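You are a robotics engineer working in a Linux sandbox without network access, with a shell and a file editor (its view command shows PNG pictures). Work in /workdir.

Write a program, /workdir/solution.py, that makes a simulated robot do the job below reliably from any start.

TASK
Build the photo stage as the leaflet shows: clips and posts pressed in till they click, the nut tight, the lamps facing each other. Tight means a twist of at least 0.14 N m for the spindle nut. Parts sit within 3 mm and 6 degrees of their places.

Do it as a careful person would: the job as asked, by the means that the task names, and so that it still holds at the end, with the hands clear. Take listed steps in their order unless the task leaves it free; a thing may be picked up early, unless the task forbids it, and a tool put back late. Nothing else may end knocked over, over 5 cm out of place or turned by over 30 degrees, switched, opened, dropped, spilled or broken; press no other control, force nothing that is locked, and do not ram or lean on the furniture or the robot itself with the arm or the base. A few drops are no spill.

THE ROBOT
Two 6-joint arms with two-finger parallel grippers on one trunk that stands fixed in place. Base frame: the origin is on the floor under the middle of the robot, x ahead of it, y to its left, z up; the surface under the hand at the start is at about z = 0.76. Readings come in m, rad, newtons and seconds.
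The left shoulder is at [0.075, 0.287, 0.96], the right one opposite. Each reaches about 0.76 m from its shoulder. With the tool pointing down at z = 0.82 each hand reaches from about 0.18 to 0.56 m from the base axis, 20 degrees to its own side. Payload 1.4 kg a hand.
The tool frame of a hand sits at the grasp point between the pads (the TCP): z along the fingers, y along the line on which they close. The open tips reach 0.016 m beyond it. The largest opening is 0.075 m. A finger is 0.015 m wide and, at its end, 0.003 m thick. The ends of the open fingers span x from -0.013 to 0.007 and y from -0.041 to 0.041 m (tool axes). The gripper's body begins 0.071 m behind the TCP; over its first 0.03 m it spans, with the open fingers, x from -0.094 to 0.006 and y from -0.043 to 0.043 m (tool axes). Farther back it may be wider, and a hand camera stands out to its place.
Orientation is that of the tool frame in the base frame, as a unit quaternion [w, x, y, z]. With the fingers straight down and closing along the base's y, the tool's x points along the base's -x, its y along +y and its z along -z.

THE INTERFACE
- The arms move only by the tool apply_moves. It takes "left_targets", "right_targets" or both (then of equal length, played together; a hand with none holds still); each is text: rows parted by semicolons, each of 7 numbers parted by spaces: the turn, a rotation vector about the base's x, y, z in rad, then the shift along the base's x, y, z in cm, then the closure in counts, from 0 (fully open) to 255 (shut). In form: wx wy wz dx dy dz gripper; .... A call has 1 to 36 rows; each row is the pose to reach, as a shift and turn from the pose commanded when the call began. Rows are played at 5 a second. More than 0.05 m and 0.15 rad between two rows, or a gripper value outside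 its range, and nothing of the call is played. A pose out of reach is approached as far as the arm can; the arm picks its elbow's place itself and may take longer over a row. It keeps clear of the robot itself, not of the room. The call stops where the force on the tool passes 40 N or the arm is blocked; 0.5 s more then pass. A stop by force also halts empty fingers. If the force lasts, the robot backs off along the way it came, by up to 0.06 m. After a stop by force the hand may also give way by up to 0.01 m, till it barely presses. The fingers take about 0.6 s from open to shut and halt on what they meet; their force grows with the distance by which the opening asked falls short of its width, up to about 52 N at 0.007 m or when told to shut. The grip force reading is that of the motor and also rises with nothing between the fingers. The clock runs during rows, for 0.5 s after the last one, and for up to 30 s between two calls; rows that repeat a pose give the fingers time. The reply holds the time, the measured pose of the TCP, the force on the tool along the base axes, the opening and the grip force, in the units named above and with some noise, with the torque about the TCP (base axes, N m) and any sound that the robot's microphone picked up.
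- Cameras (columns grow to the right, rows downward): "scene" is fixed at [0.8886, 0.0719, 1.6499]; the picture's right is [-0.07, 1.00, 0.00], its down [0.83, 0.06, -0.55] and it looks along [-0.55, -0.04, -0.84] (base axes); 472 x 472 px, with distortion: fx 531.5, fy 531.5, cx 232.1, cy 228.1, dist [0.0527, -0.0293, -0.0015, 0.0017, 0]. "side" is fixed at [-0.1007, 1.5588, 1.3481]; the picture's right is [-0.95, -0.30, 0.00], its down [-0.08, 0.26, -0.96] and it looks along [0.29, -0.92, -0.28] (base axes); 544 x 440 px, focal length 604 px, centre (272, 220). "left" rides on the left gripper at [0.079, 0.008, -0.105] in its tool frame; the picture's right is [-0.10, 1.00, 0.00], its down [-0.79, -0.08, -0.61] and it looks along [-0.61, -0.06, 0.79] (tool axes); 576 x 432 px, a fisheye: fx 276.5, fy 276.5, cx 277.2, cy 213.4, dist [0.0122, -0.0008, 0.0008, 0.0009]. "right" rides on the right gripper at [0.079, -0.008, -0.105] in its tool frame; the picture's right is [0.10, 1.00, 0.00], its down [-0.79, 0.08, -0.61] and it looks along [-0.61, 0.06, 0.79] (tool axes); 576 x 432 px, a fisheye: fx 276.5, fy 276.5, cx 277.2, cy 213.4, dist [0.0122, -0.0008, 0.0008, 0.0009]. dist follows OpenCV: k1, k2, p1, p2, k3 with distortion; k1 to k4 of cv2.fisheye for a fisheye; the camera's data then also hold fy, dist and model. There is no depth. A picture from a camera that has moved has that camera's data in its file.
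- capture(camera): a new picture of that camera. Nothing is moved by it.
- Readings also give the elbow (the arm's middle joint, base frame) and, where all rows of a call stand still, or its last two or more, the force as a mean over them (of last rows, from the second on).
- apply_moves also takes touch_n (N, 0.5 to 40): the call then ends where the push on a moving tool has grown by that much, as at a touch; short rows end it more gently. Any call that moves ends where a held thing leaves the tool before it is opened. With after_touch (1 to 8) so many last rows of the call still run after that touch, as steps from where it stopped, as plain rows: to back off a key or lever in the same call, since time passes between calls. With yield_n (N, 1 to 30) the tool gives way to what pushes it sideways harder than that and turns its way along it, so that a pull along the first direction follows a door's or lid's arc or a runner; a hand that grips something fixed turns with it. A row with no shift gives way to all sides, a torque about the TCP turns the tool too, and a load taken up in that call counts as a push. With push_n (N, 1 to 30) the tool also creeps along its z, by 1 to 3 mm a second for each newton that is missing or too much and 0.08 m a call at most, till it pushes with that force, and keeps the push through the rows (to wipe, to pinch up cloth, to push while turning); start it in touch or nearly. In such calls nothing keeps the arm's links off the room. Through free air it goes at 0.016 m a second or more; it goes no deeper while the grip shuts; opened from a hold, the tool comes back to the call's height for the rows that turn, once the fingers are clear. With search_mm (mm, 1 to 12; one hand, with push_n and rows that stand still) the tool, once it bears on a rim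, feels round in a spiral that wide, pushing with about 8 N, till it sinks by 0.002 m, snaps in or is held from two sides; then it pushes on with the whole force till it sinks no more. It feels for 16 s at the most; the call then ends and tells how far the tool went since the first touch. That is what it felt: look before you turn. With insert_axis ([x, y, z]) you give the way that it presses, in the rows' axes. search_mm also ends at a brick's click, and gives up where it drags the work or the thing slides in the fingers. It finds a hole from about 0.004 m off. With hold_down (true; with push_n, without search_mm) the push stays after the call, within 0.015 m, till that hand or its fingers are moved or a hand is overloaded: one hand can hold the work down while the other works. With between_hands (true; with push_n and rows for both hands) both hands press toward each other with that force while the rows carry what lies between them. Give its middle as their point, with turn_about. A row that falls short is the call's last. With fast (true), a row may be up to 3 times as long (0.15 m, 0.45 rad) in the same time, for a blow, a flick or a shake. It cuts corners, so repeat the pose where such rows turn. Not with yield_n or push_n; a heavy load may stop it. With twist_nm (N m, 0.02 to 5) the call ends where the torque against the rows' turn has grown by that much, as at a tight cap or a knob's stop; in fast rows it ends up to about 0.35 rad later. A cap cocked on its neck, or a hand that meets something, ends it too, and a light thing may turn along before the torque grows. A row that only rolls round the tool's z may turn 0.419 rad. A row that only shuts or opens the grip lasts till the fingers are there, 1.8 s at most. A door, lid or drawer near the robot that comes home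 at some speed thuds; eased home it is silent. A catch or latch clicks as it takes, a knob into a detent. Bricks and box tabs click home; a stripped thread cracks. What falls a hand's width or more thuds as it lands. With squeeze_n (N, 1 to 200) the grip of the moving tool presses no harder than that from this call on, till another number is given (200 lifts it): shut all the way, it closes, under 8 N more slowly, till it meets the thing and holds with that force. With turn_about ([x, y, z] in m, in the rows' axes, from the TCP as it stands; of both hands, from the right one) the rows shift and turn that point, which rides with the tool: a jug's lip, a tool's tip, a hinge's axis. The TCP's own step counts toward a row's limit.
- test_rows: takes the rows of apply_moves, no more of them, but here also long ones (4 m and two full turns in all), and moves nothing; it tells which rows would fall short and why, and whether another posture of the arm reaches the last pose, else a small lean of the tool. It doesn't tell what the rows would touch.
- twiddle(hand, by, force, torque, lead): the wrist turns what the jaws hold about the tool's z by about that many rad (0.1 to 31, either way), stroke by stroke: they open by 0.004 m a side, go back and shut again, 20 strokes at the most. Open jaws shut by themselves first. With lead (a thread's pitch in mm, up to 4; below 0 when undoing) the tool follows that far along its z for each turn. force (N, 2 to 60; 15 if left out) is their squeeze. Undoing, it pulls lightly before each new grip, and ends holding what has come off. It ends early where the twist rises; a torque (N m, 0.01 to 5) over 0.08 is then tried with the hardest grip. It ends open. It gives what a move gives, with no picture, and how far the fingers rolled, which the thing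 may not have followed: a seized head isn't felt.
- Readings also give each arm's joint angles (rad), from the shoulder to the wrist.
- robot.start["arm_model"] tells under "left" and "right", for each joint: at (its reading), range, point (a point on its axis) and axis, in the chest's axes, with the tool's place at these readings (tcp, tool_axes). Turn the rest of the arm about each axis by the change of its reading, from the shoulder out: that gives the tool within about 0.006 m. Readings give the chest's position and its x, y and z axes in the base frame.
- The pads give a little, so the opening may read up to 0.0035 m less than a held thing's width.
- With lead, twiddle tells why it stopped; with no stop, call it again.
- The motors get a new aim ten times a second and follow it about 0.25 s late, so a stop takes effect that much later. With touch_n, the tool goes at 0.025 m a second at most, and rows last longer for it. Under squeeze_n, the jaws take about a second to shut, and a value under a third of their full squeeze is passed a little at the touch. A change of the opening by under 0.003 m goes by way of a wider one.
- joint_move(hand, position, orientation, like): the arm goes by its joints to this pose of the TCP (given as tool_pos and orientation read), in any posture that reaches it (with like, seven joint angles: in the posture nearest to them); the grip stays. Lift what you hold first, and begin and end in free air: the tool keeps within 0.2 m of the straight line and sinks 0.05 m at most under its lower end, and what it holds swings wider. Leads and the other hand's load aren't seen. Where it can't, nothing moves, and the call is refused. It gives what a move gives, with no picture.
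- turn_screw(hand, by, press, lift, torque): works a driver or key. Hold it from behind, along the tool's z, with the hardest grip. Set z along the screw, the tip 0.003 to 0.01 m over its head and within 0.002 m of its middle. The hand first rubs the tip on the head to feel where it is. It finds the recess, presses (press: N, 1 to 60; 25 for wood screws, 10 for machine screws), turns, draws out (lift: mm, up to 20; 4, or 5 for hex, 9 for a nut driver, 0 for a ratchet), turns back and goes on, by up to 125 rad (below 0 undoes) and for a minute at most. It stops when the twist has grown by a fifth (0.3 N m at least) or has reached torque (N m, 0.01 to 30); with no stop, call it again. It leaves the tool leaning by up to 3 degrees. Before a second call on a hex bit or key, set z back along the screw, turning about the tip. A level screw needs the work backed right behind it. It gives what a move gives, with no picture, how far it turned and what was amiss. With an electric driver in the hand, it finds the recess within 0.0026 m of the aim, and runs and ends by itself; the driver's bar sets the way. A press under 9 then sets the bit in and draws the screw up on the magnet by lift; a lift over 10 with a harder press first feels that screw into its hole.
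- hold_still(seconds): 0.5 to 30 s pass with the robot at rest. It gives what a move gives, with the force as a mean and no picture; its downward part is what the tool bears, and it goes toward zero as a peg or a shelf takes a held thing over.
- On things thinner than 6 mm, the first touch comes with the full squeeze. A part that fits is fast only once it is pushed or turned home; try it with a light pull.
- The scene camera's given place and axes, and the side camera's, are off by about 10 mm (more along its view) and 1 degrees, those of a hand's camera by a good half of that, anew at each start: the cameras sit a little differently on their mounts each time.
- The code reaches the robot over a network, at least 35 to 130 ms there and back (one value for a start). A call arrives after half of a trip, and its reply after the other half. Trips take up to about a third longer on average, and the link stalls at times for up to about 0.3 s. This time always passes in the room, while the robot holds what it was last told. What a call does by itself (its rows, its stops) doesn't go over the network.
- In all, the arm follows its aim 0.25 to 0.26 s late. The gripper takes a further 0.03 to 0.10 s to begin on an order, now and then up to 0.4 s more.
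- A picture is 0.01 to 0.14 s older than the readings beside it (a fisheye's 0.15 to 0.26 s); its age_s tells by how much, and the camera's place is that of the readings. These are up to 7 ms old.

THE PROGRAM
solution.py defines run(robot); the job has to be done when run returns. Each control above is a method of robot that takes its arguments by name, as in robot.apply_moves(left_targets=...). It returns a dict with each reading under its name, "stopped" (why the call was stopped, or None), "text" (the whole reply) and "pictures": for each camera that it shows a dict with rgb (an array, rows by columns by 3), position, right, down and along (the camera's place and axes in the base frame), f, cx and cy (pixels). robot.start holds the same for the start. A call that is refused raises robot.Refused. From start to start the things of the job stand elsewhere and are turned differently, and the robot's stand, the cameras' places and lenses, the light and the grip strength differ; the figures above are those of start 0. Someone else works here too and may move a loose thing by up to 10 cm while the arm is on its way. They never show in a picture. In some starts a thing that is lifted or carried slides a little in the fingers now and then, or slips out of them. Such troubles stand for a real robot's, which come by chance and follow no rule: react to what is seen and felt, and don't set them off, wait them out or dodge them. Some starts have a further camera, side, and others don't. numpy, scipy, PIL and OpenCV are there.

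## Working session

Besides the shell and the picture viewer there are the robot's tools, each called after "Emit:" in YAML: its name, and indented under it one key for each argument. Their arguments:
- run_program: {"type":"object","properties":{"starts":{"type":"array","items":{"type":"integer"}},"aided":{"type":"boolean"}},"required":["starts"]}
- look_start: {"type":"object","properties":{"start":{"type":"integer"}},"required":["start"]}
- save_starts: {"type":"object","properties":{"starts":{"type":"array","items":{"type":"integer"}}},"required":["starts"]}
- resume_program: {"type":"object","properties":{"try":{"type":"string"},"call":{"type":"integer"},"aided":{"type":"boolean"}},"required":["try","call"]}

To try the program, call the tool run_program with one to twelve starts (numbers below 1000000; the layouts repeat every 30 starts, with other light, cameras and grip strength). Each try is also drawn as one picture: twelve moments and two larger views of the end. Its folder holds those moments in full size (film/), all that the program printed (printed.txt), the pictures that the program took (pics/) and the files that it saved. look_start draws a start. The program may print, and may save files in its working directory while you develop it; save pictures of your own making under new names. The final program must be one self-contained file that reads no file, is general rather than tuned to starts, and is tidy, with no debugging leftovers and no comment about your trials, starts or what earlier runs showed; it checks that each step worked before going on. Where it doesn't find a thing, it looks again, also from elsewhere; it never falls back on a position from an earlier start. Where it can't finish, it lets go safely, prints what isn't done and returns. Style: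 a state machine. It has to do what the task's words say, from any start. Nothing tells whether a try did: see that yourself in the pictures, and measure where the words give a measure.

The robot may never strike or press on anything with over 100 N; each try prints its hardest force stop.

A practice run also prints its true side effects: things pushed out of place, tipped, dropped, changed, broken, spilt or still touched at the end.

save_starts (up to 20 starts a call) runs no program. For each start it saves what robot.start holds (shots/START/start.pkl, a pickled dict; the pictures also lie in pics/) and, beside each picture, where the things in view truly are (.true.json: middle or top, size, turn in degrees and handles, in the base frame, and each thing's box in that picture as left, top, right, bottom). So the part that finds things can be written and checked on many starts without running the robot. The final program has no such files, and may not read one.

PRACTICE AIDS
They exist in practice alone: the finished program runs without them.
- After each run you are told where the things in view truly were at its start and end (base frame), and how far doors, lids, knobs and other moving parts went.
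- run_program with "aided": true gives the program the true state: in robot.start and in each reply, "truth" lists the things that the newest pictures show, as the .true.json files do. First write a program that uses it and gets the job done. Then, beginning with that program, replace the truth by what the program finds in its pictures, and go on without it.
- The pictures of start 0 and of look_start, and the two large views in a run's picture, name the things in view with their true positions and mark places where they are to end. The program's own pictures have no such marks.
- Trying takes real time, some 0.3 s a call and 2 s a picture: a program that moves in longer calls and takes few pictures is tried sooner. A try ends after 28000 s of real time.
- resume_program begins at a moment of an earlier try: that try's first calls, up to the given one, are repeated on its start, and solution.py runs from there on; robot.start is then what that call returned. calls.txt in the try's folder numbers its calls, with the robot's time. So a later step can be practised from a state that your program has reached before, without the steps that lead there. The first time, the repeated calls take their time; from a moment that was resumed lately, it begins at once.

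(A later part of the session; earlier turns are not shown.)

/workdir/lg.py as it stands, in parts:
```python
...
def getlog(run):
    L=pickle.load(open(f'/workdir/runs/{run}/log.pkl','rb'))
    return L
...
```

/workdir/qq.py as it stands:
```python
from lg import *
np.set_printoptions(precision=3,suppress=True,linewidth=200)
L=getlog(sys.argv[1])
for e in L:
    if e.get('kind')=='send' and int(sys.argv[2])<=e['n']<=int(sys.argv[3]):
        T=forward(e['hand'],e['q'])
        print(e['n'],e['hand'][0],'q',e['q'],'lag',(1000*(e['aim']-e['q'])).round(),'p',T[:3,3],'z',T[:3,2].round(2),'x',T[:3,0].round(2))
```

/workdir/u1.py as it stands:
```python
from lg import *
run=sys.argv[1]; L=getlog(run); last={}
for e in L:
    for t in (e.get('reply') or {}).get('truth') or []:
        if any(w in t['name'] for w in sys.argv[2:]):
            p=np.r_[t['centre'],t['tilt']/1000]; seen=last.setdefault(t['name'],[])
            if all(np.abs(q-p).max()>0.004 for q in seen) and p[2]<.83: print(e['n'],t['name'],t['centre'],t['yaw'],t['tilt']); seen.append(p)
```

```bash
cd /workdir && ./py qq.py 017_start54 0 62 | cut -c1-130; ls runs/017_start54 runs/017_start54/film; cat lg.py | head -60
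```

```text
2 l q [-0.198 -0.309  1.882  0.545  0.164  0.105] lag [  2. -21.  17. -20.  22. -10.] p [0.423 0.25  1.109] z [ 0.86 -0.01 -0.51] 
3 l q [-0.197 -0.309  1.882  0.545  0.164  0.105] lag [  2. -20.  16. -19.  22. -10.] p [0.423 0.25  1.109] z [ 0.86 -0.01 -0.51] 
6 r q [ 0.201 -0.308  1.871  0.557 -0.166 -0.11 ] lag [ -6. -21.  27. -32. -21.  15.] p [ 0.422 -0.249  1.111] z [ 0.86  0.01 -0.5
7 r q [ 0.2   -0.309  1.873  0.555 -0.166 -0.108] lag [ -5. -21.  26. -29. -20.  13.] p [ 0.423 -0.25   1.111] z [ 0.86  0.01 -0.5
9 r q [-0.667 -0.159  1.681  1.194  0.018  0.065] lag [ -6.  18. -27.  22.  20.  14.] p [ 0.279 -0.473  1.055] z [ 0.33 -0.24 -0.9
10 l q [-0.464  0.594  0.951  1.433 -0.121  0.105] lag [ -8.  18.  -4.   6. -22. -10.] p [0.413 0.096 1.003] z [ 0.09 -0.18 -0.98]
11 l q [-0.464  0.594  0.949  1.435 -0.121  0.105] lag [ -8.  17.  -2.   4. -22. -10.] p [0.413 0.096 1.003] z [ 0.09 -0.18 -0.98]
13 l q [-0.434  0.092  1.937  0.393  0.021  0.466] lag [  7. -30.  23. -26.  20.  15.] p [0.434 0.109 0.961] z [ 0.61 -0.26 -0.75]
14 l q [-0.434  0.091  1.937  0.393  0.022  0.468] lag [  7. -29.  22. -26.  20.  14.] p [0.434 0.109 0.962] z [ 0.61 -0.26 -0.75]
16 l q [-0.812  0.596  1.285  0.969  0.394 -1.602] lag [-10.  27. -23.  20.  22. -13.] p [0.467 0.022 0.959] z [ 0.46  0.07 -0.88]
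17 l q [-0.812  0.596  1.285  0.969  0.394 -1.606] lag [-10.  27. -23.  21.  22.  -9.] p [0.468 0.022 0.96 ] z [ 0.46  0.07 -0.88]
18 l q [-0.812  0.596  1.284  0.969  0.394 -1.606] lag [-10.  27. -22.  21.  22.  -9.] p [0.468 0.022 0.96 ] z [ 0.46  0.07 -0.88]
20 l q [-0.806  0.415  1.461  0.787  0.541  1.087] lag [  4. -31.   8. -10.  23.  17.] p [ 0.422 -0.002  0.966] z [ 0.64  0.07 -0.
21 l q [-0.806  0.415  1.461  0.787  0.541  1.087] lag [  4. -31.   8. -10.  23.  17.] p [ 0.422 -0.002  0.966] z [ 0.65  0.07 -0.
23 l q [-0.303  0.353  1.599  0.693 -0.523 -1.143] lag [  8. -34.  20. -18. -19. -19.] p [0.483 0.117 0.954] z [ 0.24 -0.6  -0.76]
24 l q [-0.303  0.353  1.599  0.693 -0.524 -1.145] lag [  8. -34.  20. -18. -19. -17.] p [0.483 0.117 0.954] z [ 0.24 -0.6  -0.76]
26 l q [-0.348  0.86   0.616  1.288 -0.381 -1.274] lag [ -8.  22.  -8.  11.  20. -16.] p [0.556 0.096 0.984] z [ 0.2  -0.47 -0.86]
27 l q [-0.349  0.86   0.616  1.288 -0.38  -1.274] lag [ -8.  22.  -8.  12.  20. -16.] p [0.556 0.095 0.984] z [ 0.2  -0.47 -0.86]
29 l q [-0.763  0.825  0.652  1.263  0.303  0.719] lag [ -4. -35.  10. -24.  20.  13.] p [ 0.448 -0.041  0.987] z [ 0.48 -0.04 -0.
30 l q [-0.762  0.825  0.652  1.262  0.304  0.721] lag [ -5. -35.  10. -23.  20.  11.] p [ 0.449 -0.041  0.987] z [ 0.48 -0.04 -0.
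32 l q [ 0.627 -0.153  1.69   1.154  0.012 -0.04 ] lag [ 13. -20.  14. -20. -22. -18.] p [0.291 0.472 1.054] z [ 0.35  0.27 -0.9 ]
33 r q [ 0.686  0.524  0.983  1.145 -0.028  0.096] lag [  5.  24. -22. -18. -19. -11.] p [ 0.427 -0.011  1.032] z [ 0.38  0.28 -0.
34 r q [ 0.686  0.524  0.981  1.145 -0.028  0.096] lag [  5.  24. -21. -18. -19. -11.] p [ 0.427 -0.011  1.032] z [ 0.38  0.28 -0.
36 r q [0.435 0.306 1.711 0.668 0.351 0.506] lag [ -4. -30.  13. -24.  19.  16.] p [ 0.422 -0.091  0.93 ] z [ 0.23  0.49 -0.84] x 
37 r q [0.435 0.305 1.711 0.668 0.35  0.506] lag [ -5. -30.  13. -24.  19.  16.] p [ 0.422 -0.091  0.93 ] z [ 0.23  0.49 -0.84] x 
39 r q [0.335 0.852 0.789 1.169 0.569 0.794] lag [ -9.  36. -33.  28.  24.  22.] p [ 0.524 -0.071  0.948] z [ 0.08  0.6  -0.8 ] x 
40 r q [0.335 0.853 0.787 1.169 0.569 0.794] lag [ -9.  35. -32.  28.  24.  22.] p [ 0.524 -0.071  0.948] z [ 0.08  0.6  -0.8 ] x 
42 r q [ 0.327  0.743  1.024  1.147  0.311 -1.229] lag [ -8. -38.  12. -11. -19. -13.] p [ 0.491 -0.058  0.948] z [ 0.1   0.36 -0.
43 r q [ 0.327  0.743  1.024  1.147  0.311 -1.23 ] lag [ -7. -38.  12. -12. -20. -12.] p [ 0.491 -0.059  0.948] z [ 0.1   0.36 -0.
46 r q [ 0.784  0.803  0.876  1.323 -0.359  1.679] lag [ 10.  20.  -6.   9. -22.  15.] p [ 0.48  -0.021  0.965] z [ 0.34 -0.16 -0.
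47 r q [ 0.784  0.803  0.876  1.323 -0.359  1.679] lag [ 10.  20.  -6.   9. -22.  15.] p [ 0.48  -0.021  0.965] z [ 0.34 -0.16 -0.
49 r q [ 0.774  0.417  1.485  0.819 -0.337 -0.667] lag [ -5. -32.  12. -19.  17. -19.] p [ 0.398 -0.01   0.945] z [ 0.51  0.03 -0.
50 r q [ 0.774  0.415  1.487  0.819 -0.337 -0.67 ] lag [ -5. -30.  11. -18.  17. -16.] p [ 0.398 -0.01   0.946] z [ 0.51  0.03 -0.
51 r q [ 0.774  0.415  1.487  0.819 -0.337 -0.67 ] lag [ -5. -30.  11. -18.  17. -16.] p [ 0.398 -0.01   0.946] z [ 0.51  0.03 -0.
53 r q [ 0.72   0.842  0.751  1.162 -0.336 -0.949] lag [ -8.  25. -16.  18.  19. -17.] p [0.473 0.035 0.956] z [ 0.49 -0.01 -0.87]
54 r q [ 0.72   0.842  0.75   1.164 -0.335 -0.951] lag [ -8.  24. -16.  17.  19. -15.] p [0.473 0.034 0.956] z [ 0.48 -0.01 -0.87]
56 r q [0.309 0.563 1.124 1.365 0.046 0.311] lag [ -5. -23.   3.  26.  20.  17.] p [ 0.434 -0.187  0.971] z [ 0.07  0.07 -0.99] x 
57 r q [0.309 0.563 1.124 1.365 0.047 0.312] lag [ -5. -23.   3.  26.  19.  16.] p [ 0.434 -0.187  0.971] z [ 0.07  0.07 -0.99] x 
59 r q [ 0.599  0.162  1.623  1.328  0.137 -0.045] lag [ 11. -31.  19. -20.  20. -22.] p [ 0.275 -0.123  0.987] z [-0.05  0.13 -0.
60 r q [ 0.599  0.161  1.625  1.328  0.138 -0.045] lag [ 11. -30.  18. -20.  20. -22.] p [ 0.275 -0.123  0.987] z [-0.05  0.13 -0.
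62 r q [-0.673 -0.124  1.689  1.236  0.046  0.115] lag [ -8. -19.   8. -21. -22.  17.] p [ 0.274 -0.467  1.042] z [ 0.29 -0.17 -0.
runs/017_start54:
calls.txt
film
film.png
log.pkl
pics
printed.txt
solution.py
trace.txt

runs/017_start54/film:
00_0s.png
01_10s.png
02_25s.png
03_42s.png
04_54s.png
05_68s.png
06_80s.png
07_91s.png
08_109s.png
09_121s.png
10_139s.png
11_149s.png
from dev import *
def getlog(run):
    L=pickle.load(open(f'/workdir/runs/{run}/log.pkl','rb'))
    return L
def looks(run,L=None):
    L=L or getlog(run);out=[]
    caps={e['n']:e for e in L if e['name']=='capture'}
    files=sorted(f for f in glob.glob(f'/workdir/runs/{run}/pics/*.png') if not os.path.basename(f).startswith('000'))
    files.sort(key=lambda f:int(os.path.basename(f).split('_')[0]))
    for e,f in zip([e for e in L if e.get('kind')=='look'],files):
        p=dict(caps[e['n']]['reply']['pictures'][e['hand']]);p['rgb']=cv2.imread(f)[...,::-1].copy();e['view']=View(p);e['view'].hand=e['hand'];e['file']=f;e['truth']=caps[e['n']]['reply'].get('truth');out.append(e)
    return out
```

```bash
cd /workdir && cat src/rec.py; sed -n 1,200p src/kin.py
```

```text
# ---- dev only
import resource,pickle,time,traceback,io,zlib,base64
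class Rec:
    def __init__(s,robot):
        s.r=robot; s.start=robot.start; s.Refused=robot.Refused; s.log=[]; s.n=0; s.t0=time.time(); s.t=0; s.out=open('trace.txt','w')
    def __getattr__(s,name):
        f=getattr(s.r,name)
        def call(**kw):
            try: r=f(**kw)
            except s.Refused as e:
                s.say('REFUSED',name,e); raise
            s.n+=1; s.t=r.get('time',s.t)
            k={a:b for a,b in r.items() if a not in('pictures','text') and (a!='truth' or name=='capture')}
            k['pictures']={c:{a:b for a,b in p.items() if a!='rgb'} for c,p in r.get('pictures',{}).items()}
            s.log.append(dict(n=s.n,name=name,kw=kw,reply=k))
            if r.get('stopped') or any('reach' in a for a in r): s.say('STOP',r.get('stopped'),[a for a in r if 'reach' in a])
            if r.get('heard'): s.say('HEARD',r['heard'])
            return r
        return call
    def say(s,*a):
        print(s.n,'%.0f'%s.t,*a,file=s.out); s.out.flush()
    def note(s,**kw): s.log.append(dict(n=s.n,name='note',**kw))
    def save(s): pickle.dump(s.log,open('log.pkl','wb'))
REC=[None]; DEPTH=[0]
def say(*a): REC[0].say('  '*DEPTH[0]+' '.join(map(str,a)))
def fmt(x):
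    if isinstance(x,Step): return x.title
    if isinstance(x,Thing): return x.name
    if isinstance(x,Option): return 'Opt(%s %.2f w%.0f z%s%s at %s)'%(x.hand,x.cost,x.grasp.width*1000,fmt((x.pose@x.grasp.T)[:3,2]),' rough'*x.grasp.rough,fmt(x.pose[:3,3]))
    if isinstance(x,Plan): return 'Plan(%s, %s, %s)'%(fmt(x.take),x.way,fmt(x.then))
    if isinstance(x,View): return 'view#%s'%getattr(x,'n','')
    if isinstance(x,np.ndarray): return np.array2string(x[:3,3] if x.shape==(4,4) else x,precision=4,suppress_small=True,threshold=8,max_line_width=200)
    if isinstance(x,(float,np.floating)): return '%.4g'%x
    if isinstance(x,(tuple,list)): return '('+','.join(map(fmt,x[:6]))+')'
    if isinstance(x,(Grasp,Guess,map)): return type(x).__name__
    return str(x)
def trace(cls,name,after=None):
    f=getattr(cls,name)
    def g(self,*a,**k):
        DEPTH[0]+=1; n0=REC[0].n
        try: r=f(self,*a,**k)
        except Exception as e:
            DEPTH[0]-=1; say('[%d]'%n0,name,fmt(a),'RAISED',repr(e)); raise
        DEPTH[0]-=1; say('[%d]'%n0,name,fmt(a),'->',fmt(r),after(self,*a) if after else ''); return r
    setattr(cls,name,g)
def where(self,*a):
    st=self.step
    if st is None or st.thing is None or not st.thing.found: return ''
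    e=offset(self.world.pose(st.thing),nearest_turn(st.thing.kind,self.goal(st),self.world.pose(st.thing)))
    return '| off deg %s mm %s'%(np.degrees(e[:3]).round(1),(e[3:]*1000).round(1))
def held(self,hand,*a):
    return where(self)+' strain %s'%(self.arms[hand].strain*STIFFNESS).round(2)
_send=Arm.send
def send(self,aims,grip=None,**o):
    q0=self.q; r=_send(self,aims,grip,**o)
    self.robot.note(kind='send',hand=self.hand,q0=q0,q=self.q,aim=self.aim,rows=len(aims),width=self.width,f=self.reply[self.hand+'_wrist_force'],t=self.reply[self.hand+'_ft_torque'])
    return r
Arm.send=send
_look=Body.look
def look(self,hand):
    v=_look(self,hand); w=self.world; v.n=self.robot.n; self.robot.pics=getattr(self.robot,'pics',0)+1 if 'pics' in self.robot.__dict__ else 1
    say('look',hand,'pic',self.robot.pics)
    self.robot.note(kind='look',hand=hand,tag=None,cam=w.camera(hand),tools={h:w.tool(h) for h in HANDS},
          arms={h:{k:x for k,x in a.__dict__.items() if k not in('robot','reply','mate')} for h,a in self.arms.items()},errors=copy.deepcopy(w.errors),
          things=[(t.name,t.found,t.parent if not isinstance(t.parent,Thing) else w.things.index(t.parent),t.T.copy(),w.pose(t)) for t in w.things])
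    return v
Body.look=look
_match=World.match
def match(self,view,thing,start=None,move=None):
    m=_match(self,view,thing,start,move); e=offset(m.T,self.pose(thing))
    say('  match',thing.name,'loose'*(move is not None),'q %.2f n %d s %.2f'%(m.quality,m.count,m.score),np.degrees(e[:3]).round(1),(e[3:]*1000).round(1))
    REC[0].note(kind='match',view=getattr(view,'n',0),thing=thing.name,index=self.things.index(thing),T=m.T,T0=self.pose(thing),cam=self.camera(view.hand),score=m.score,quality=m.quality,loose=move is not None)
    return m
World.match=match
_settle=Finder.settle
def settle(self,thing,guess):
    _settle(self,thing,guess); say('found',thing.name,'%.2f'%guess.score,fmt(apply(thing.T,thing.kind.middle)),'z',fmt(thing.T[:3,2]),'x',fmt(thing.T[:3,0]))
Finder.settle=settle
for n in ('grip','put_down','hand_over','set_aside','watch','check_mount','mistaken','press_top','examine','fault','find_all','seek','tighten','stroke','find_board','calibrate','set_right','way_to','find_base','back_off','centre','bother','park','shove','pinch'):
    trace(World if n=='check_mount' else Job,n)
for n in ('land','enter','slide_home','start_thread','aim_at','sight','insert'): trace(Job,n,where)
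for n in ('dip','push','reach','touch_down'): trace(Job,n,held)
trace(Job,'close_on',lambda s,t,h,g:'width %.1f of %.1f'%(s.arms[h].width*1000,g.width*1000))
trace(Job,'best_stroke'); trace(Planner,'plan')
class Freezer(pickle.Pickler):
    def persistent_id(s,o):
        if o is REC[0]: return ('robot',)
        if isinstance(o,type) and globals().get(o.__name__) is o: return ('class',o.__name__)
        for n,k in KINDS.items():
            if o is k: return ('kind',n)
            if o is k.solids: return ('solids',n)
        if isinstance(o,dict) and 'pictures' in o: return ('reply',)
        if isinstance(o,View): return ('none',)
class Thawer(pickle.Unpickler):
    def persistent_load(s,p):
        return {'robot':lambda:REC[0],'class':lambda:globals()[p[1]],'kind':lambda:KINDS[p[1]],'solids':lambda:KINDS[p[1]].solids,'reply':lambda:REC[0].start,'none':lambda:None}[p[0]]()
def freeze(x):
    b=io.BytesIO(); Freezer(b).dump(x); return zlib.compress(b.getvalue(),1)
def thaw(b): return Thawer(io.BytesIO(zlib.decompress(b))).load()
RESUME=None; STOP_AFTER=None; SKIP=(); LIMIT=3500
def skipping(job):
    for hand in HANDS:
        if job.load(hand): job.set_aside(job.load(hand))
    job.retreating()
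    bad=[job.step]
    for s in job.steps:
        if s.host in bad or any(m in bad for m in s.marks) or s.name=='plinth' and any(b.name=='nut' for b in bad) or s.name=='platter' and any(b.name=='ring' for b in bad): bad.append(s)
    for s in bad: s.done=True; s.skipped=True; print('SKIPPED',s.title)
    return job.choosing
def run(robot):
    rec=REC[0]=Rec(robot)
    if RESUME: job,state=thaw(base64.b64decode(RESUME)); state=getattr(job,state); [a.read(robot.start,False) for a in job.arms.values()]
    else: job=Job(rec); state=job.starting
    for s in job.steps:
        if s.title in SKIP: s.done=s.skipped=True
    try:
        while state:
            name=state.__name__
            if name=='giving_up' and job.step and not getattr(job.step,'skipped',0) and rec.t<LIMIT: state=functools.partial(skipping,job); name='skipping'
            if name=='checking' and any(getattr(s,'skipped',0) for s in job.steps): state,name=job.leaving,'leaving'
            if rec.t>LIMIT and name in('planning','verifying'): print('TIME'); state,name=job.giving_up,'giving_up'
            say('==',name,fmt(job.step),'wall %.0f cpu %.0f mem %.0f'%(time.time()-rec.t0,time.process_time(),resource.getrusage(0).ru_maxrss/1024))
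            if not job.shots and name not in('starting','skipping'): rec.note(kind='state',state=name,step=fmt(job.step),job=freeze((job,name)))
            if name=='finishing':
                print('%s %.0f;'%(job.step.title,rec.t),end=' '); rec.save()
                if job.step.title==STOP_AFTER: break
            try: state=state()
            except (Trouble,rec.Refused) as trouble:
                say('TROUBLE',trouble); state=job.troubled(state,trouble)
    except Exception:
        print(traceback.format_exc()[-900:]); say(traceback.format_exc())
    print('undone',[s.title for s in job.steps if not s.done or getattr(s,'skipped',0)],'calls',rec.n,'t',round(rec.t),'wall',round(time.time()-rec.t0))
    rec.save()
import collections
import copy
import functools
import itertools

import numpy as np
import cv2
from scipy.spatial import ConvexHull
from scipy.spatial.distance import cdist
from scipy.spatial.transform import Rotation

HANDS = ('left', 'right')
SIDE = {'left': 1.0, 'right': -1.0}
OTHER = {'left': 'right', 'right': 'left'}
UP = np.array([0.0, 0.0, 1.0])
DOWN = np.diag([-1.0, 1.0, -1.0])


# ---------------------------------------------------------------- geometry

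def rot(v):
    return cv2.Rodrigues(np.asarray(v, float))[0]


def rotvec(R):
    v = np.array([R[2, 1] - R[1, 2], R[0, 2] - R[2, 0], R[1, 0] - R[0, 1]]) / 2
    sin, cos = np.sqrt(v @ v), (R[0, 0] + R[1, 1] + R[2, 2] - 1) / 2
    if cos < -0.9:
        return Rotation.from_matrix(R).as_rotvec()
    return v * (np.arctan2(sin, cos) / sin if sin > 1e-9 else 1.0)


def rx(a):
    c, s = np.cos(a), np.sin(a)
    return np.array([[1, 0, 0], [0, c, -s], [0, s, c]])


def ry(a):
    c, s = np.cos(a), np.sin(a)
    return np.array([[c, 0, s], [0, 1, 0], [-s, 0, c]])


def rz(a):
    c, s = np.cos(a), np.sin(a)
    return np.array([[c, -s, 0], [s, c, 0], [0, 0, 1]])


def pose(R=None, p=(0, 0, 0)):
    T = np.eye(4)
    if R is not None:
        T[:3, :3] = R
    T[:3, 3] = p
    return T


def inv(T):
    return pose(T[:3, :3].T, -T[:3, :3].T @ T[:3, 3])


def apply(T, pts):
    return np.asarray(pts, float) @ T[:3, :3].T + T[:3, 3]


def shifted(T, d):
    return pose(T[:3, :3], T[:3, 3] + d)


def unit(v):
    v = np.asarray(v, float)
    return v / (np.linalg.norm(v, axis=-1, keepdims=True) + 1e-12)


def wrap(a, period=2 * np.pi):
    return (a + period / 2) % period - period / 2


def gap(A, B):
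    """Distance and angle between two poses."""
    return np.linalg.norm(A[:3, 3] - B[:3, 3]), np.linalg.norm(rotvec(A[:3, :3] @ B[:3, :3].T))


def nudged(T, e):
    """A pose turned about its own origin by e[:3] and shifted by e[3:]."""
    return pose(rot(e[:3]) @ T[:3, :3], T[:3, 3] + e[3:])


def offset(A, B):
    """The nudge that takes pose B to pose A."""
    return np.r_[rotvec(A[:3, :3] @ B[:3, :3].T), A[:3, 3] - B[:3, 3]]


def spread(tilt, turn, level, height):
    """A covariance of nudges from standard deviations in degrees and mm."""
    return np.diag(np.r_[np.radians([tilt, tilt, turn]), np.array([level, level, height]) / 1000] ** 2)


def about(cov, lever):
    """A covariance of nudges about some point, as seen at another that lies by the lever from it."""
    A = np.eye(6)
    A[3:, :3] = np.cross(np.eye(3), lever).T
    return A @ cov @ A.T


def heading_of(T):
    return np.arctan2(T[1, 0], T[0, 0])


def between(A, B, s):
    return pose(rot(s * rotvec(B[:3, :3] @ A[:3, :3].T)) @ A[:3, :3], (1 - s) * A[:3, 3] + s * B[:3, 3])


# ---------------------------------------------------------------- arm kinematics
# Joint angles are kept as turns about the base's own axes, the same for both arms:
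# shoulder yaw, three pitches, wrist swing, wrist roll.

UPPER, FORE, FORE_RISE = 0.264, np.hypot(0.245, 0.06), np.arctan2(0.06, 0.245)
WRIST_DROP, TCP_AT = 0.074, np.array([0.044, 0.0, 0.1663])
Q_LOW = np.array([-2.5, -1.53, 0.035, -1.535, -1.535, -2.059])
Q_HIGH = np.array([2.5, 2.05, 3.05, 1.535, 1.535, 2.059])


def shoulder(hand):
    return np.array([0.06, 0.3 * SIDE[hand], 0.96])


def joints_of(hand, read):
    s = SIDE[hand]
    return np.array([-s * read[0], read[1], read[3], read[4], s * (read[5] - np.pi / 2), s * read[6]])


def chain(hand, q):
    """Points on the joint axes, the axes and the tool pose."""
    R1 = rz(q[0])
    p1 = shoulder(hand)
    p2 = p1 + 0.02 * R1[:, 0]
    p3 = p2 + R1 @ ry(q[1]) @ [0, 0, UPPER]
    p4 = p3 + R1 @ ry(q[1] + q[2] - np.pi / 2 - FORE_RISE) @ [FORE, 0, 0]
    R4 = R1 @ ry(q[1] + q[2] + q[3] - np.pi)
    p5 = p4 - WRIST_DROP * R4[:, 2]
    R5 = R4 @ rx(q[4])
    R = R5 @ rz(q[5]) @ DOWN
    points = np.array([p1, p2, p3, p4, p5, p5])
    axes = np.array([UP, R1[:, 1], R1[:, 1], R1[:, 1], R4[:, 0], R5[:, 2]])
    return points, axes, pose(R, p5 + R @ TCP_AT)


def forward(hand, q):
    return chain(hand, q)[2]


def jacobian(hand, q, at=None):
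    """Turn and shift of the tool (or of a point that rides with it) for each joint."""
    points, axes, T = chain(hand, q)
    return np.vstack([axes.T, np.cross(axes, (T[:3, 3] if at is None else at) - points).T])


def weight_torque(hand, q):
    """Roughly what the links' weight does to each joint, in N m."""
    P, axes, T = chain(hand, q)
    links = [(1, 1.2, (P[1] + P[2]) / 2), (2, 1.0, (P[2] + P[3]) / 2), (3, 0.45, (P[3] + P[4]) / 2),
             (5, 1.0, apply(T, [-0.035, 0, -0.1]))]
    return sum(9.81 * mass * (np.arange(6) <= last) * (axes * np.cross(UP, centre - P)).sum(1)
               for last, mass, centre in links)


def inverse(hand, T):
    """Joint angles for a tool pose, or None where the arm is too short."""
    w = T[:3, 3] - T[:3, :3] @ TCP_AT - shoulder(hand)
    yaw = np.arctan2(w[1], w[0])
    M = rz(-yaw) @ T[:3, :3] @ DOWN
    swing = -np.arcsin(np.clip(M[1, 2], -1, 1))
    pitch, roll = np.arctan2(M[0, 2], M[2, 2]), np.arctan2(M[1, 0], M[1, 1])
    r = np.hypot(w[0], w[1]) + WRIST_DROP * np.sin(pitch) - 0.02
    z = w[2] + WRIST_DROP * np.cos(pitch)
    c = (r * r + z * z - UPPER ** 2 - FORE ** 2) / (2 * UPPER * FORE)
    if abs(c) > 1:
        return None
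    bend = np.arccos(c)
    q2 = np.arctan2(r, z) - np.arctan2(FORE * np.sin(bend), UPPER + FORE * c)
    q3 = bend + FORE_RISE
    return np.array([yaw, q2, q3, wrap(pitch + np.pi - q2 - q3), swing, roll])


def leeway(q):
    """How far (rad) the arm is from its joint ends, from being stretched out, and from folding its hand onto it."""
    if q is None:
        return -1.0
    return min((q - Q_LOW).min(), (Q_HIGH - q).min(), 0.5 * (q[2] - FORE_RISE - 0.15), 1.255 + 0.3 * q[2] - q[3])


def read_pose(reply, hand):
    w, x, y, z = reply[hand + '_orientation']
    return pose(Rotation.from_quat([x, y, z, w]).as_matrix(), reply[hand + '_tool_pos'])


def tool_pose(p, heading, lean):
    """Fingers down with their back to the heading, then leant out along it."""
    return pose(rz(heading) @ ry(-lean) @ DOWN, p)
```

```bash
cd /workdir && cat > x1.py <<'E'
from lg import *
np.set_printoptions(precision=4,suppress=True,linewidth=200)
L=getlog('017_start54')
for e in L:
    if e['name']=='apply_moves' and 63<=e['n']<=69:
        r=e['reply']; print(e['n'],{k:v for k,v in r.items() if k.startswith('left') or k in('stopped','time') or 'reach' in k})
        rows=e['kw']['left_targets'].split(';'); print(len(rows)); print('\n'.join(rows[-5:]))
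E
./py x1.py
```

```text
63 {'stopped': None, 'time': 138.0, 'left_tool_pos': [0.3415, 0.0191, 0.9719], 'left_orientation': [0.074, 0.36, 0.929, -0.041], 'left_wrist_force': [-2.2, 2.8, -1.1], 'left_ft_torque': [0.0, -0.04, 0.01], 'left_width': 0.0752, 'left_finger_force': 0.1, 'left_joint angles': [0.773, 0.515, 0.0, 1.19, 1.267, 1.553, 0.035], 'left_elbow': [0.1664, 0.1956, 1.1918], "left joints allow a turn about the tool's z of": [2.094, -2.094]}
30
-0.040343 0.347512 -1.280352 5.539166 -44.762932 -8.381631 0
-0.037618 0.353287 -1.299241 5.054005 -45.445895 -8.572635 0
-0.035397 0.356713 -1.310506 4.758311 -45.848385 -8.689405 0
-0.034613 0.357488 -1.314535 4.664730 -45.987578 -8.728940 0
-0.034613 0.357488 -1.314535 4.664730 -45.987578 -8.728940 0
64 {'stopped': None, 'time': 138.7, 'left_tool_pos': [0.3415, 0.019, 0.9719], 'left_orientation': [0.074, 0.36, 0.929, -0.041], 'left_wrist_force': [-3.0, 2.5, -1.1], 'left_mean force': [-1.94, 2.2, -1.0], 'left_ft_torque': [-0.02, -0.01, 0.0], 'left_width': 0.0752, 'left_finger_force': 0.0, 'left_joint angles': [0.773, 0.515, 0.0, 1.19, 1.267, 1.553, 0.035], 'left_elbow': [0.1664, 0.1956, 1.1918], "left joints allow a turn about the tool's z of": [2.094, -2.094]}
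1
0.000000 0.000000 0.000000 0.000000 0.000000 0.000000 0
66 {'stopped': None, 'time': 143.1, 'left_tool_pos': [0.643, 0.2121, 0.9811], 'left_orientation': [0.348, 0.065, 0.935, -0.027], 'left_wrist_force': [-3.7, 0.2, -1.2], 'left_ft_torque': [-0.01, 0.08, -0.01], 'left_width': 0.0752, 'left_finger_force': 0.1, 'left_joint angles': [0.148, 0.864, 0.0, 0.707, 0.859, 1.573, 0.009], 'left_elbow': [0.2789, 0.2675, 1.1325], "left joints allow a turn about the tool's z of": [2.094, -2.094]}
18
-0.192973 -0.477821 0.523285 28.679461 16.155668 0.421052 0
-0.198784 -0.516799 0.563093 30.310874 18.379421 0.584446 0
-0.202055 -0.541271 0.587539 31.266926 19.821324 0.695416 0
-0.202591 -0.549865 0.596348 31.582117 20.331430 0.734794 0
-0.202591 -0.549865 0.596348 31.582117 20.331430 0.734794 0
67 {'stopped': None, 'time': 144.2, 'left_tool_pos': [0.6369, 0.2132, 0.9654], 'left_orientation': [0.328, 0.065, 0.942, -0.026], 'left_wrist_force': [0.3, -0.2, -0.2], 'left_ft_torque': [-0.05, -0.05, -0.05], 'left_width': 0.0752, 'left_finger_force': 0.0, 'left_joint angles': [0.148, 0.866, 0.0, 0.745, 0.859, 1.573, 0.01], 'left_elbow': [0.2769, 0.267, 1.1314], "left joints allow a turn about the tool's z of": [2.094, -2.094]}
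2
-0.004619 0.006690 0.007910 -0.564287 0.040637 0.417442 0
-0.009189 0.013363 0.015854 -1.144709 0.083973 0.822753 0
68 {'stopped': None, 'time': 145.9, 'left_tool_pos': [0.6126, 0.1643, 0.9745], 'left_orientation': [0.305, 0.105, 0.946, -0.043], 'left_wrist_force': [2.9, -1.1, 0.6], 'left_ft_torque': [0.03, -0.06, 0.0], 'left_width': 0.0752, 'left_finger_force': 0.1, 'left_joint angles': [0.237, 0.857, 0.0, 0.703, 0.956, 1.564, 0.019], 'left_elbow': [0.2719, 0.2484, 1.1337], "left joints allow a turn about the tool's z of": [2.094, -2.094]}
6
-0.032731 0.035590 -0.031766 0.020014 -1.596167 -1.355777 0
-0.035868 0.013524 -0.041225 -1.036546 -1.957919 1.117145 0
-0.033188 0.037045 -0.066932 -2.039319 -3.348876 0.976606 0
-0.027097 0.074493 -0.108213 -3.736598 -5.468888 0.764947 0
-0.027097 0.074493 -0.108213 -3.736598 -5.468888 0.764947 0
69 {'stopped': None, 'time': 148.4, 'left_tool_pos': [0.505, 0.0384, 1.0395], 'left_orientation': [0.22, 0.178, 0.939, -0.194], 'left_wrist_force': [2.9, -1.6, 0.2], 'left_ft_torque': [0.02, -0.03, 0.01], 'left_width': 0.0752, 'left_finger_force': 0.0, 'left_joint angles': [0.438, 0.784, 0.0, 0.555, 1.26, 1.312, 0.136], 'left_elbow': [0.2464, 0.2149, 1.1488], "left joints allow a turn about the tool's z of": [2.269, -1.92]}
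9
-0.151656 0.121407 -0.169606 -6.598494 -8.905629 3.936712 0
-0.177112 0.153251 -0.198966 -8.151560 -10.296451 4.537096 0
-0.201770 0.186176 -0.227649 -9.759818 -11.611093 5.158114 0
-0.220046 0.212055 -0.249092 -11.022684 -12.562613 5.645813 0
-0.220046 0.212055 -0.249092 -11.022684 -12.562613 5.645813 0
```

View /workdir/runs/017_start54/film.png

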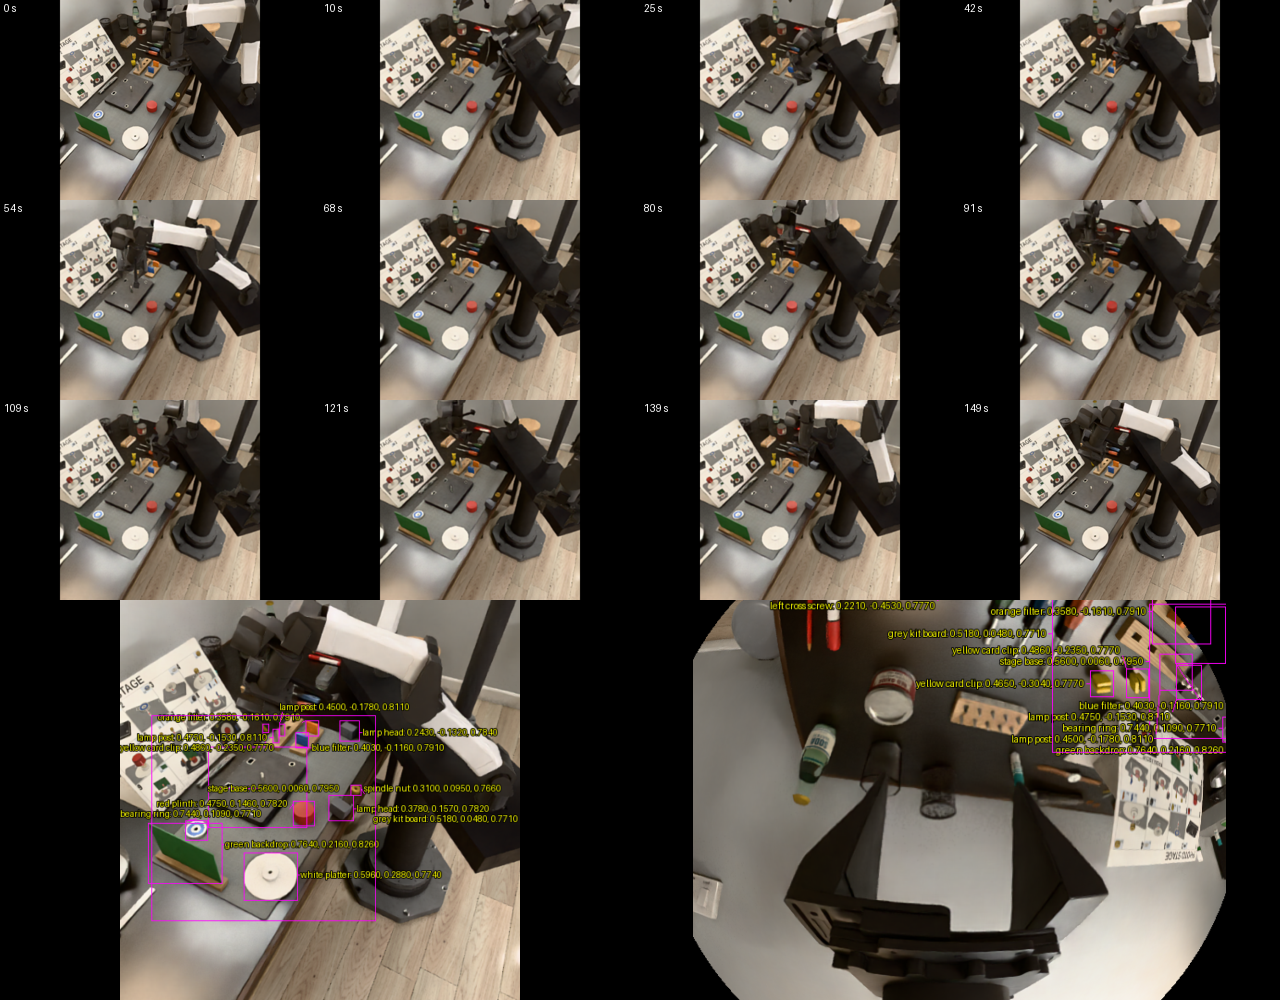

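```bash
cd /workdir && grep -n "TROUBLE\|found clip\|== finishing" runs/017_start55/trace.txt | cut -c1-200 | head -50; ./py u1.py 017_start55 'yellow card clip' | head -30
```

```text
123:82 163   found clip 1.21 [ 0.4897 -0.0445  0.7881] z [-0.0171  0.0065  0.9998] x [-0.0041  1.     -0.0066]
124:82 163   found clip 1.10 [0.5851 0.0965 0.777 ] z [-0.  0.  1.] x [ 0.9517 -0.3069  0.    ]
211:128 257 == finishing bearing ring wall 593 cpu 19 mem 239
290:167 316 == finishing platter wall 716 cpu 22 mem 239
455:369 741 == finishing spindle nut wall 1662 cpu 28 mem 240
536:409 809 == finishing plinth wall 1791 cpu 31 mem 240
552:413 824 TROUBLE the clip is not where it was
570:424 855   found clip 1.16 [ 0.4909 -0.0449  0.7886] z [-0.0122  0.011   0.9999] x [ 0.0041  0.9999 -0.0109]
580:428 861 TROUBLE the clip is not where it was
598:439 892   found clip 1.13 [ 0.4903 -0.0444  0.7898] z [ 0.0126 -0.04    0.9991] x [-0.0135  0.9991  0.0402]
608:443 897 TROUBLE the clip is not where it was
626:455 929   found clip 1.15 [ 0.4905 -0.0446  0.7887] z [-0.0019  0.0024  1.    ] x [-0.0165  0.9999 -0.0024]
636:459 935 TROUBLE the clip is not where it was
654:470 966   found clip 1.19 [ 0.4902 -0.0447  0.7896] z [-0.0004 -0.0282  0.9996] x [-0.0117  0.9995  0.0282]
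664:473 972 TROUBLE the clip is not where it was
682:485 1005   found clip 1.12 [ 0.4907 -0.0449  0.7895] z [-0.0035 -0.0307  0.9995] x [-0.0086  0.9995  0.0307]
692:488 1010 TROUBLE the clip is not where it was
710:499 1042   found clip 1.16 [ 0.4908 -0.0441  0.7874] z [ 0.0171 -0.0317  0.9994] x [-0.0092  0.9995  0.0319]
720:502 1047 TROUBLE the clip is not where it was
738:513 1079   found clip 1.09 [ 0.4898 -0.0447  0.7901] z [ 0.0029 -0.0038  1.    ] x [0.0321 0.9995 0.0038]
748:517 1084 TROUBLE the clip is not where it was
766:530 1120   found clip 1.15 [ 0.4905 -0.0448  0.7889] z [-0.0019 -0.0054  1.    ] x [-0.013   0.9999  0.0053]
776:534 1126 TROUBLE the clip is not where it was
845:566 1183 == finishing right clip wall 2405 cpu 51 mem 240
920:605 1259 == finishing left post wall 2530 cpu 59 mem 240
992:645 1328 == finishing right post wall 2650 cpu 62 mem 240
1085:688 1407 == finishing left lamp wall 2800 cpu 65 mem 240
1174:731 1482 == finishing right lamp wall 2947 cpu 69 mem 240
1267:769 1556 == finishing orange filter wall 3083 cpu 71 mem 240
1362:812 1634 == finishing blue filter wall 3220 cpu 74 mem 240
5 yellow card clip [0.494, -0.046, 0.788] -90.0 0
5 yellow card clip [0.59, 0.095, 0.777] -20.0 0
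556 yellow card clip [0.514, 0.143, 0.82] -90.0 2
570 yellow card clip [0.508, 0.144, 0.794] -90.0 0
```

```bash
cd /workdir && cat src/ground.py src/skills.py
```

```text
# ---------------------------------------------------------------- searching the table in many pictures at once

WHOLE_TABLE = ((0.16, -0.66), (0.84, 0.72))
CAMERA_DOUBT = spread(0.3, 0.3, 1.0, 1.0)


def uncovered(view):
    """Where a hand's picture is not covered by its own gripper."""
    uv = np.stack(np.meshgrid(np.arange(2, view.w, 4), np.arange(2, view.h, 4)), -1)
    rays = view.bearing(uv.reshape(-1, 2)) @ view.cam[:3, :3].T
    free = np.isinf(cast(view.hands, view.cam[:3, 3], rays)[0]).reshape(uv.shape[:2])
    free &= view.inside(uv, 4) & (uv[..., 1] < 0.69 * view.h)
    return cv2.erode(free.astype(np.float32), np.ones((5, 5)))


def worth(view, points):
    """Pixels of points, and how much a picture tells of them: the more, the nearer and steeper it sees them."""
    uv, ray = view.project(points, view.cam), view.cam[:3, 3] - points
    far = np.sqrt(np.einsum('...c,...c->...', ray, ray))
    return uv, view.sample(uv / 4 - 0.5, view.free) * np.clip(ray[..., 2] / far - 0.35, 0, 1) / (far / 0.3) ** 2


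def floor_at(bodies, xy):
    """The height of what lies under some places."""
    eye = np.array([0.45, 0.0, 100.0])
    rays = unit(np.c_[xy.reshape(-1, 2), np.full(xy.size // 2, BOARD)] - eye)
    return np.maximum(eye[2] + cast(bodies, eye, rays)[0] * rays[:, 2], TABLE).reshape(xy.shape[:-1])


class Ground:
    """Pictures laid over a grid of places, at some height over the bodies that bear things."""

    def __init__(self, views, area, bodies=(), cell=0.0025):
        self.views, self.cell = views, cell
        self.xy = np.stack(np.meshgrid(*(np.arange(a, b, cell) for a, b in zip(*area)), indexing='ij'), -1)
        self.floor = floor_at(bodies, self.xy)

    def mean(self, z, read):
        total = weights = 0
        for view in self.views:
            uv, weight = worth(view, np.dstack([self.xy, self.floor + z]))
            total, weights = total + weight * read(view, uv), weights + weight
        return total / (weights + 0.03)

    def tinted(self, paint, z):
        return self.mean(z, lambda view, uv: view.sample(uv, tint(view, paint))).astype(np.float32)

    def edges(self, z):
        """The mean edge at each place, as a complex number of twice its direction."""
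        def read(view, uv):
            grey = cv2.GaussianBlur(np.log(view.sample(uv).mean(2) + 15), (0, 0), 0.7)
            g = cv2.Sobel(grey, -1, 0, 1) / 8 + 1j * cv2.Sobel(grey, -1, 1, 0) / 8
            return g * g / (np.abs(g) * (np.abs(g) + 0.03) + 1e-9)
        return self.mean(z, read)

    def stencil(self, radius):
        k = np.arange(-int(radius / self.cell) - 1, int(radius / self.cell) + 2) * self.cell
        return np.stack(np.meshgrid(k, k, indexing='ij'), -1)

    @staticmethod
    def cover(field, inner, outer):
        kernel = inner / inner.sum() - outer / outer.sum()
        return cv2.filter2D(field, -1, kernel.astype(np.float32), borderType=cv2.BORDER_CONSTANT)

    def spots(self, paint, z, hole, radius):
        """How much each place is the middle of a patch of some colour."""
        r = np.linalg.norm(self.stencil(1.3 * radius + 0.01), axis=-1)
        outer = (r > 1.3 * radius) & (r < 1.3 * radius + 0.01) | (r < 0.7 * hole)
        return self.cover(self.tinted(paint, z), (r >= hole) & (r < 0.9 * radius), outer)[None], [0.0]

    def oblongs(self, z, half):
        """How much each place is, in each turn, the middle of an oblong of edges; its weakest sides count most."""
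        field, at = self.edges(z), self.stencil(np.hypot(*half) + 0.004)
        yaws, scores = np.arange(0, np.pi, np.pi / 18), []
        for yaw in yaws:
            local = at @ rz(yaw)[:2, :2]
            along = (field * np.exp(-2j * yaw)).real.astype(np.float32)
            sides = []
            for k, s in itertools.product((0, 1), (-1, 1)):
                side = np.exp(-0.5 * ((local[..., k] - s * half[k]) / 0.002) ** 2) * (np.abs(local[..., 1 - k]) < half[1 - k])
                sides.append((1 - 2 * k) * cv2.filter2D(along, -1, (side / side.sum()).astype(np.float32)))
            scores.append(np.sort(np.dstack(sides)) @ np.float32([0.4, 0.3, 0.2, 0.1]))
        r = np.linalg.norm(at, axis=-1) < min(half)
        return np.array(scores) * cv2.filter2D(self.tinted('grey', z), -1, r / r.sum()) ** 2, yaws

    def racks(self):
        """How much each place is, in each turn, the middle of the board, going by its wooden racks."""
        field, at = self.tinted('wood', 0.019), self.stencil(0.36)
        yaws, scores = np.arange(-np.pi, np.pi, np.pi / 60), []
        for yaw in yaws:
            depth = np.min([(np.abs(at @ rz(yaw)[:2, :2] - s.middle[:2]) - np.ptp(s.corners, axis=0)[:2] / 2).max(-1)
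                            for s in KINDS['board'].solids[1:4]], axis=0)
            scores.append(self.cover(field, depth < 0, (depth > 0.006) & (depth < 0.02)))
        return np.array(scores), yaws

    def peaks(self, votes, count, apart, taken=()):
        """The best places and turns, away from each other and from the (point, radius) that are taken."""
        scores, yaws = votes
        best, found = scores.max(0) * (self.floor < BASE_TOP + 0.04), []
        for point, radius in taken:
            best[np.linalg.norm(self.xy - point[:2], axis=-1) < radius] = 0
        while len(found) < count and best.max() > max(0.06, 0.4 * found[0][2] if found else 0):
            k = np.unravel_index(best.argmax(), best.shape)
            found.append((np.r_[self.xy[k], self.floor[k]], yaws[scores[:, k[0], k[1]].argmax()], best[k]))
            best[np.linalg.norm(self.xy - self.xy[k], axis=-1) < apart] = 0
        return found


class Guess:
    """A pose that a thing may have, fitted to one picture after another; an unusual pose bears a handicap."""

    def __init__(self, kind, T, cov, handicap=0.0):
        self.kind, self.T, self.cov, self.handicap = kind, T, cov, handicap
        self.scores, self.fits = [], []

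    def test(self, view, others, learn=True):
        match = fit(view, view.cam, self.kind.solids, self.T, learn * self.cov + CAMERA_DOUBT, view.hands + others)
        self.scores.append(match.score + 0.12 * self.kind.marking(view, match.T, others))
        self.fits.append((view, match.T))
        if learn and match.quality > 0.4:
            damp = np.linalg.inv(np.eye(6) + match.info @ CAMERA_DOUBT)
            self.cov = np.linalg.inv(np.linalg.inv(self.cov) + damp @ match.info)
            self.T = nudged(self.T, self.cov @ damp @ match.pull)

    @property
    def score(self):
        return np.mean(self.scores) - self.handicap


def best_views(views, point, others, count):
    """Pictures that show a point well and from different sides."""
    ways = [unit(view.cam[:3, 3] - point) for view in views]
    worths = np.array([worth(view, point + 0.012 * np.r_[np.eye(3), -np.eye(3)])[1].mean() for view in views])
    for i, view in enumerate(views):
        hit = cast(others, view.cam[:3, 3], -ways[i][None])[0][0]
        worths[i] *= hit > np.linalg.norm(view.cam[:3, 3] - point) - 0.02
    chosen = []
    while len(chosen) < count and worths.max() > 0.02:
        k = worths.argmax()
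        chosen.append(views[k])
        worths *= np.minimum(np.linalg.norm(np.array(ways) - ways[k], axis=1) / 0.5, 1)
    return chosen


def likeliest(guesses, views, others):
    """Sifts guesses picture by picture, and scores the last ones afresh."""
    for view in views:
        for guess in guesses:
            guess.test(view, others)
        guesses = sorted(guesses, key=lambda guess: -guess.score)[:max(3, len(guesses) // 2)]
    for guess in guesses[:4]:
        guess.scores, guess.fits = [], []
        for view in views:
            guess.test(view, others, False)
    return max(guesses[:4], key=lambda guess: guess.score)


# ---------------------------------------------------------------- handling parts

GRIP_FORCE = 40
SLIDE = np.diag(np.r_[np.radians([0.7, 4, 0.7]), 0.003, 0.0003, 0.003] ** 2)


def nearest_turn(kind, P, wanted):
    """The pose that looks the same as P and is nearest to a wanted one."""
    if not kind.round:
        return min((P @ turn for turn in kind.turns), key=lambda T: gap(T, wanted)[1])
    M = (inv(P) @ wanted)[:3, :3]
    return P @ pose(rz(np.arctan2(M[1, 0] - M[0, 1], M[0, 0] + M[1, 1])))


class Handler(Finder):
    """Takes parts, passes them on and puts them down."""

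    def present_grasp(self, thing):
        return Grasp(inv(thing.T), self.grasp.point, self.grasp.width, self.grasp.cost, self.grasp.flat, self.grasp.rough)

    def close_on(self, thing, hand, grasp):
        """Shuts the fingers, which square the part up and centre it; if they have it, notes it as held."""
        world, arm = self.world, self.arms[hand]
        T = inv(world.tool(hand)) @ world.pose(thing)
        arm.shut(GRIP_FORCE / 2 if grasp.rough else GRIP_FORCE)
        under, over = (0.5 * grasp.width, 0.004) if grasp.rough else (0.005, 0.002)
        if not max(grasp.width - under, EMPTY) < arm.width < grasp.width + over:
            return False
        R = rot(np.cross(T[:3, :3] @ grasp.T[:3, 1], [0, 1, 0])) @ T[:3, :3]
        cov = np.diag(np.r_[np.radians([1, 2, 1]), 0.0012, 0.0004, 0.0012] ** 2)
        world.put(thing, hand, pose(R, apply(T, grasp.point) * [1, 0, 1] - R @ grasp.point), about(cov, -R @ grasp.point))
        self.grasp = grasp
        return True

    def inspect(self, view, thing):
        """Takes in a thing from a close picture before it is grasped."""
        if thing.parent is None:
            self.world.loosen(thing, spread(0.4, 2, 1.5, 0.4))
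        if not self.observe(view, thing, spread(2, 7, 5, 1)):
            raise self.lost(thing, 'is not where it was')

    def grip(self, thing, option):
        """Goes over a part, looks, and closes on it; gives False where the look calls for another grasp."""
        world, hand, arm = self.world, option.hand, self.arms[option.hand]
        grasp = option.grasp.turned(inv(world.pose(thing)) @ option.pose)
        before = world.pose(thing)
        self.make_room(hand, [self.joints_for(hand, before @ grasp.T)])
        q = self.joints_for(hand, shifted(before @ grasp.T, LIFT * UP))
        self.travel(hand, q, OPENING if Room(world, hand, other=False).clearance(q, OPENING) > 0.008 else grasp.opening)
        self.inspect(self.look(hand), thing)
        grasp = grasp.turned(inv(world.pose(thing)) @ nearest_turn(thing.kind, world.pose(thing), before))
        T = world.pose(thing) @ grasp.T
        far, turn = gap(T, option.pose @ option.grasp.T)
        if far > 0.007 or turn > 0.12:
            return False
        arm.open_to(grasp.opening)
        there = self.reach(hand, shifted(T, 0.006 * UP) if grasp.flat else T) < 0.006
        if there and grasp.flat:
            self.touch_down(hand, T)
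        if not (there and self.close_on(thing, hand, grasp)):
            arm.open_to(grasp.opening)
            world.loosen(thing, spread(2, 5, 3, 1))
            raise Trouble('the %s hand did not get the %s' % (hand, thing.name))
        return True

    def look_at_load(self, view, thing):
        """Takes in a held part, which may have slid in the fingers or swung round between them."""
        held, pivot = thing.T, apply(thing.T, self.grasp.point)
        plain = max((self.world.match(view, thing, move=move) for move in (None, 4 * self.slide(thing))), key=Match.merit)
        best, swung = plain, held
        for angle in np.radians([-45, -30, -15, 15, 30, 45]):
            thing.T = pose(ry(angle), pivot - ry(angle) @ pivot) @ held
            match = self.world.match(view, thing, move=self.slide(thing))
            if match.quality > 0.6 and match.count > 40 and match.beats(plain, 1.2, 0.02) and match.merit() > best.merit():
                best, swung = match, thing.T
        thing.T = swung
        self.world.loosen(thing, self.slide(thing) / (16 if swung is held else 1))
        return self.observe(view, thing, 4 * self.slide(thing))

    def slide(self, thing):
        return about(SLIDE, -thing.T[:3, :3] @ self.grasp.point)

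    def let_go(self, thing, parent, T, cov):
        hand = thing.parent
        self.arms[hand].ease()
        self.arms[hand].open_to(self.grasp.opening)
        self.world.put(thing, parent, T, cov)
        self.lift(hand, LIFT)

    def put_down(self, thing, P):
        """Sets a held part down; a roughly held one has turned in the fingers, and has to be looked for anew."""
        world, hand = self.world, thing.parent
        self.make_room(hand, [self.joints_for(hand, P @ inv(thing.T))])
        self.travel_over(hand, P @ inv(thing.T), 0.022)
        if not self.grasp.rough:
            self.look_at_load(self.look(hand), thing)
        if self.reach(hand, shifted(P, 0.007 * UP) @ inv(thing.T), 0.003) > 0.009:
            raise Trouble('something lies where the %s was to be put down' % thing.name)
        self.touch_down(hand, P @ inv(thing.T))
        self.let_go(thing, None, pose(P[:3, :3], np.r_[world.pose(thing)[:2, 3], P[2, 3]]), spread(0.5, 3, 2, 0.5))
        thing.found = not self.grasp.rough

    def set_aside(self, thing):
        """Puts a held part down just as it is held, on a free place if one is in reach."""
        world, hand, P = self.world, thing.parent, self.world.pose(thing)
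        foot = np.r_[apply(P, thing.kind.middle)[:2], apply(P, thing.kind.skin)[:, 2].min()]
        for spot in Planner(world, thing, self.board).spots():
            if leeway(world.joints_for(hand, shifted(P, spot - foot) @ inv(thing.T))) > 0.03:
                return self.put_down(thing, shifted(P, spot - foot))
        for _ in range(12):
            height = world.tool(hand)[2, 3]
            self.push(hand, (0, 0, 0), 2, 0.012)
            if world.tool(hand)[2, 3] > height - 0.004:
                break
        self.let_go(thing, None, world.pose(thing), spread(10, 10, 10, 10))

    def shove(self, thing, start, end):
        """Shoves a part nearer with the shut fingertips; it then has to be looked for anew."""
        world, hand = self.world, start.hand
        T, way = start.pose @ start.grasp.T, end.pose[:3, 3] - start.pose[:3, 3]
        self.make_room(hand, [self.joints_for(hand, T)])
        self.travel_to(hand, shifted(T, LIFT * UP), 0.04)
        self.inspect(self.look(hand), thing)
        T = shifted(T, apply(world.pose(thing), thing.kind.middle) - apply(start.pose, thing.kind.middle))
        self.arms[hand].open_to(0.0)
        if self.reach(hand, T) < 0.006:
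            self.glide(hand, shifted(T, way), 0.004)
            self.glide(hand, shifted(T, 0.9 * way))
        self.lift(hand, LIFT)
        thing.T, thing.found = end.pose, False

    def hand_over(self, thing, option):
        world, giver, taker, grasp = self.world, thing.parent, option.hand, option.grasp
        self.travel_to(giver, option.pose @ inv(thing.T))
        self.look_at_load(self.look(giver), thing)
        self.travel_to(taker, backed(world.pose(thing) @ grasp.T, 0.045), grasp.opening, polite=False)
        seen = self.look_at_load(self.look(taker), thing)
        self.reach(taker, backed(world.pose(thing) @ grasp.T, 0.036))
        seen |= self.look_at_load(self.look(taker), thing)
        T, given = world.pose(thing) @ grasp.T, self.grasp
        if not (seen and self.reach(taker, T, 0.0015) < 0.004 and self.close_on(thing, taker, grasp)):
            self.arms[taker].open_to(grasp.opening)
            self.glide(taker, backed(T, 0.05))
            raise Trouble('the %s hand did not get the %s' % (taker, thing.name))
        self.arms[giver].open_to(given.opening)
        self.glide(giver, backed(world.tool(giver), 0.04))
        self.check_hold(taker)
```

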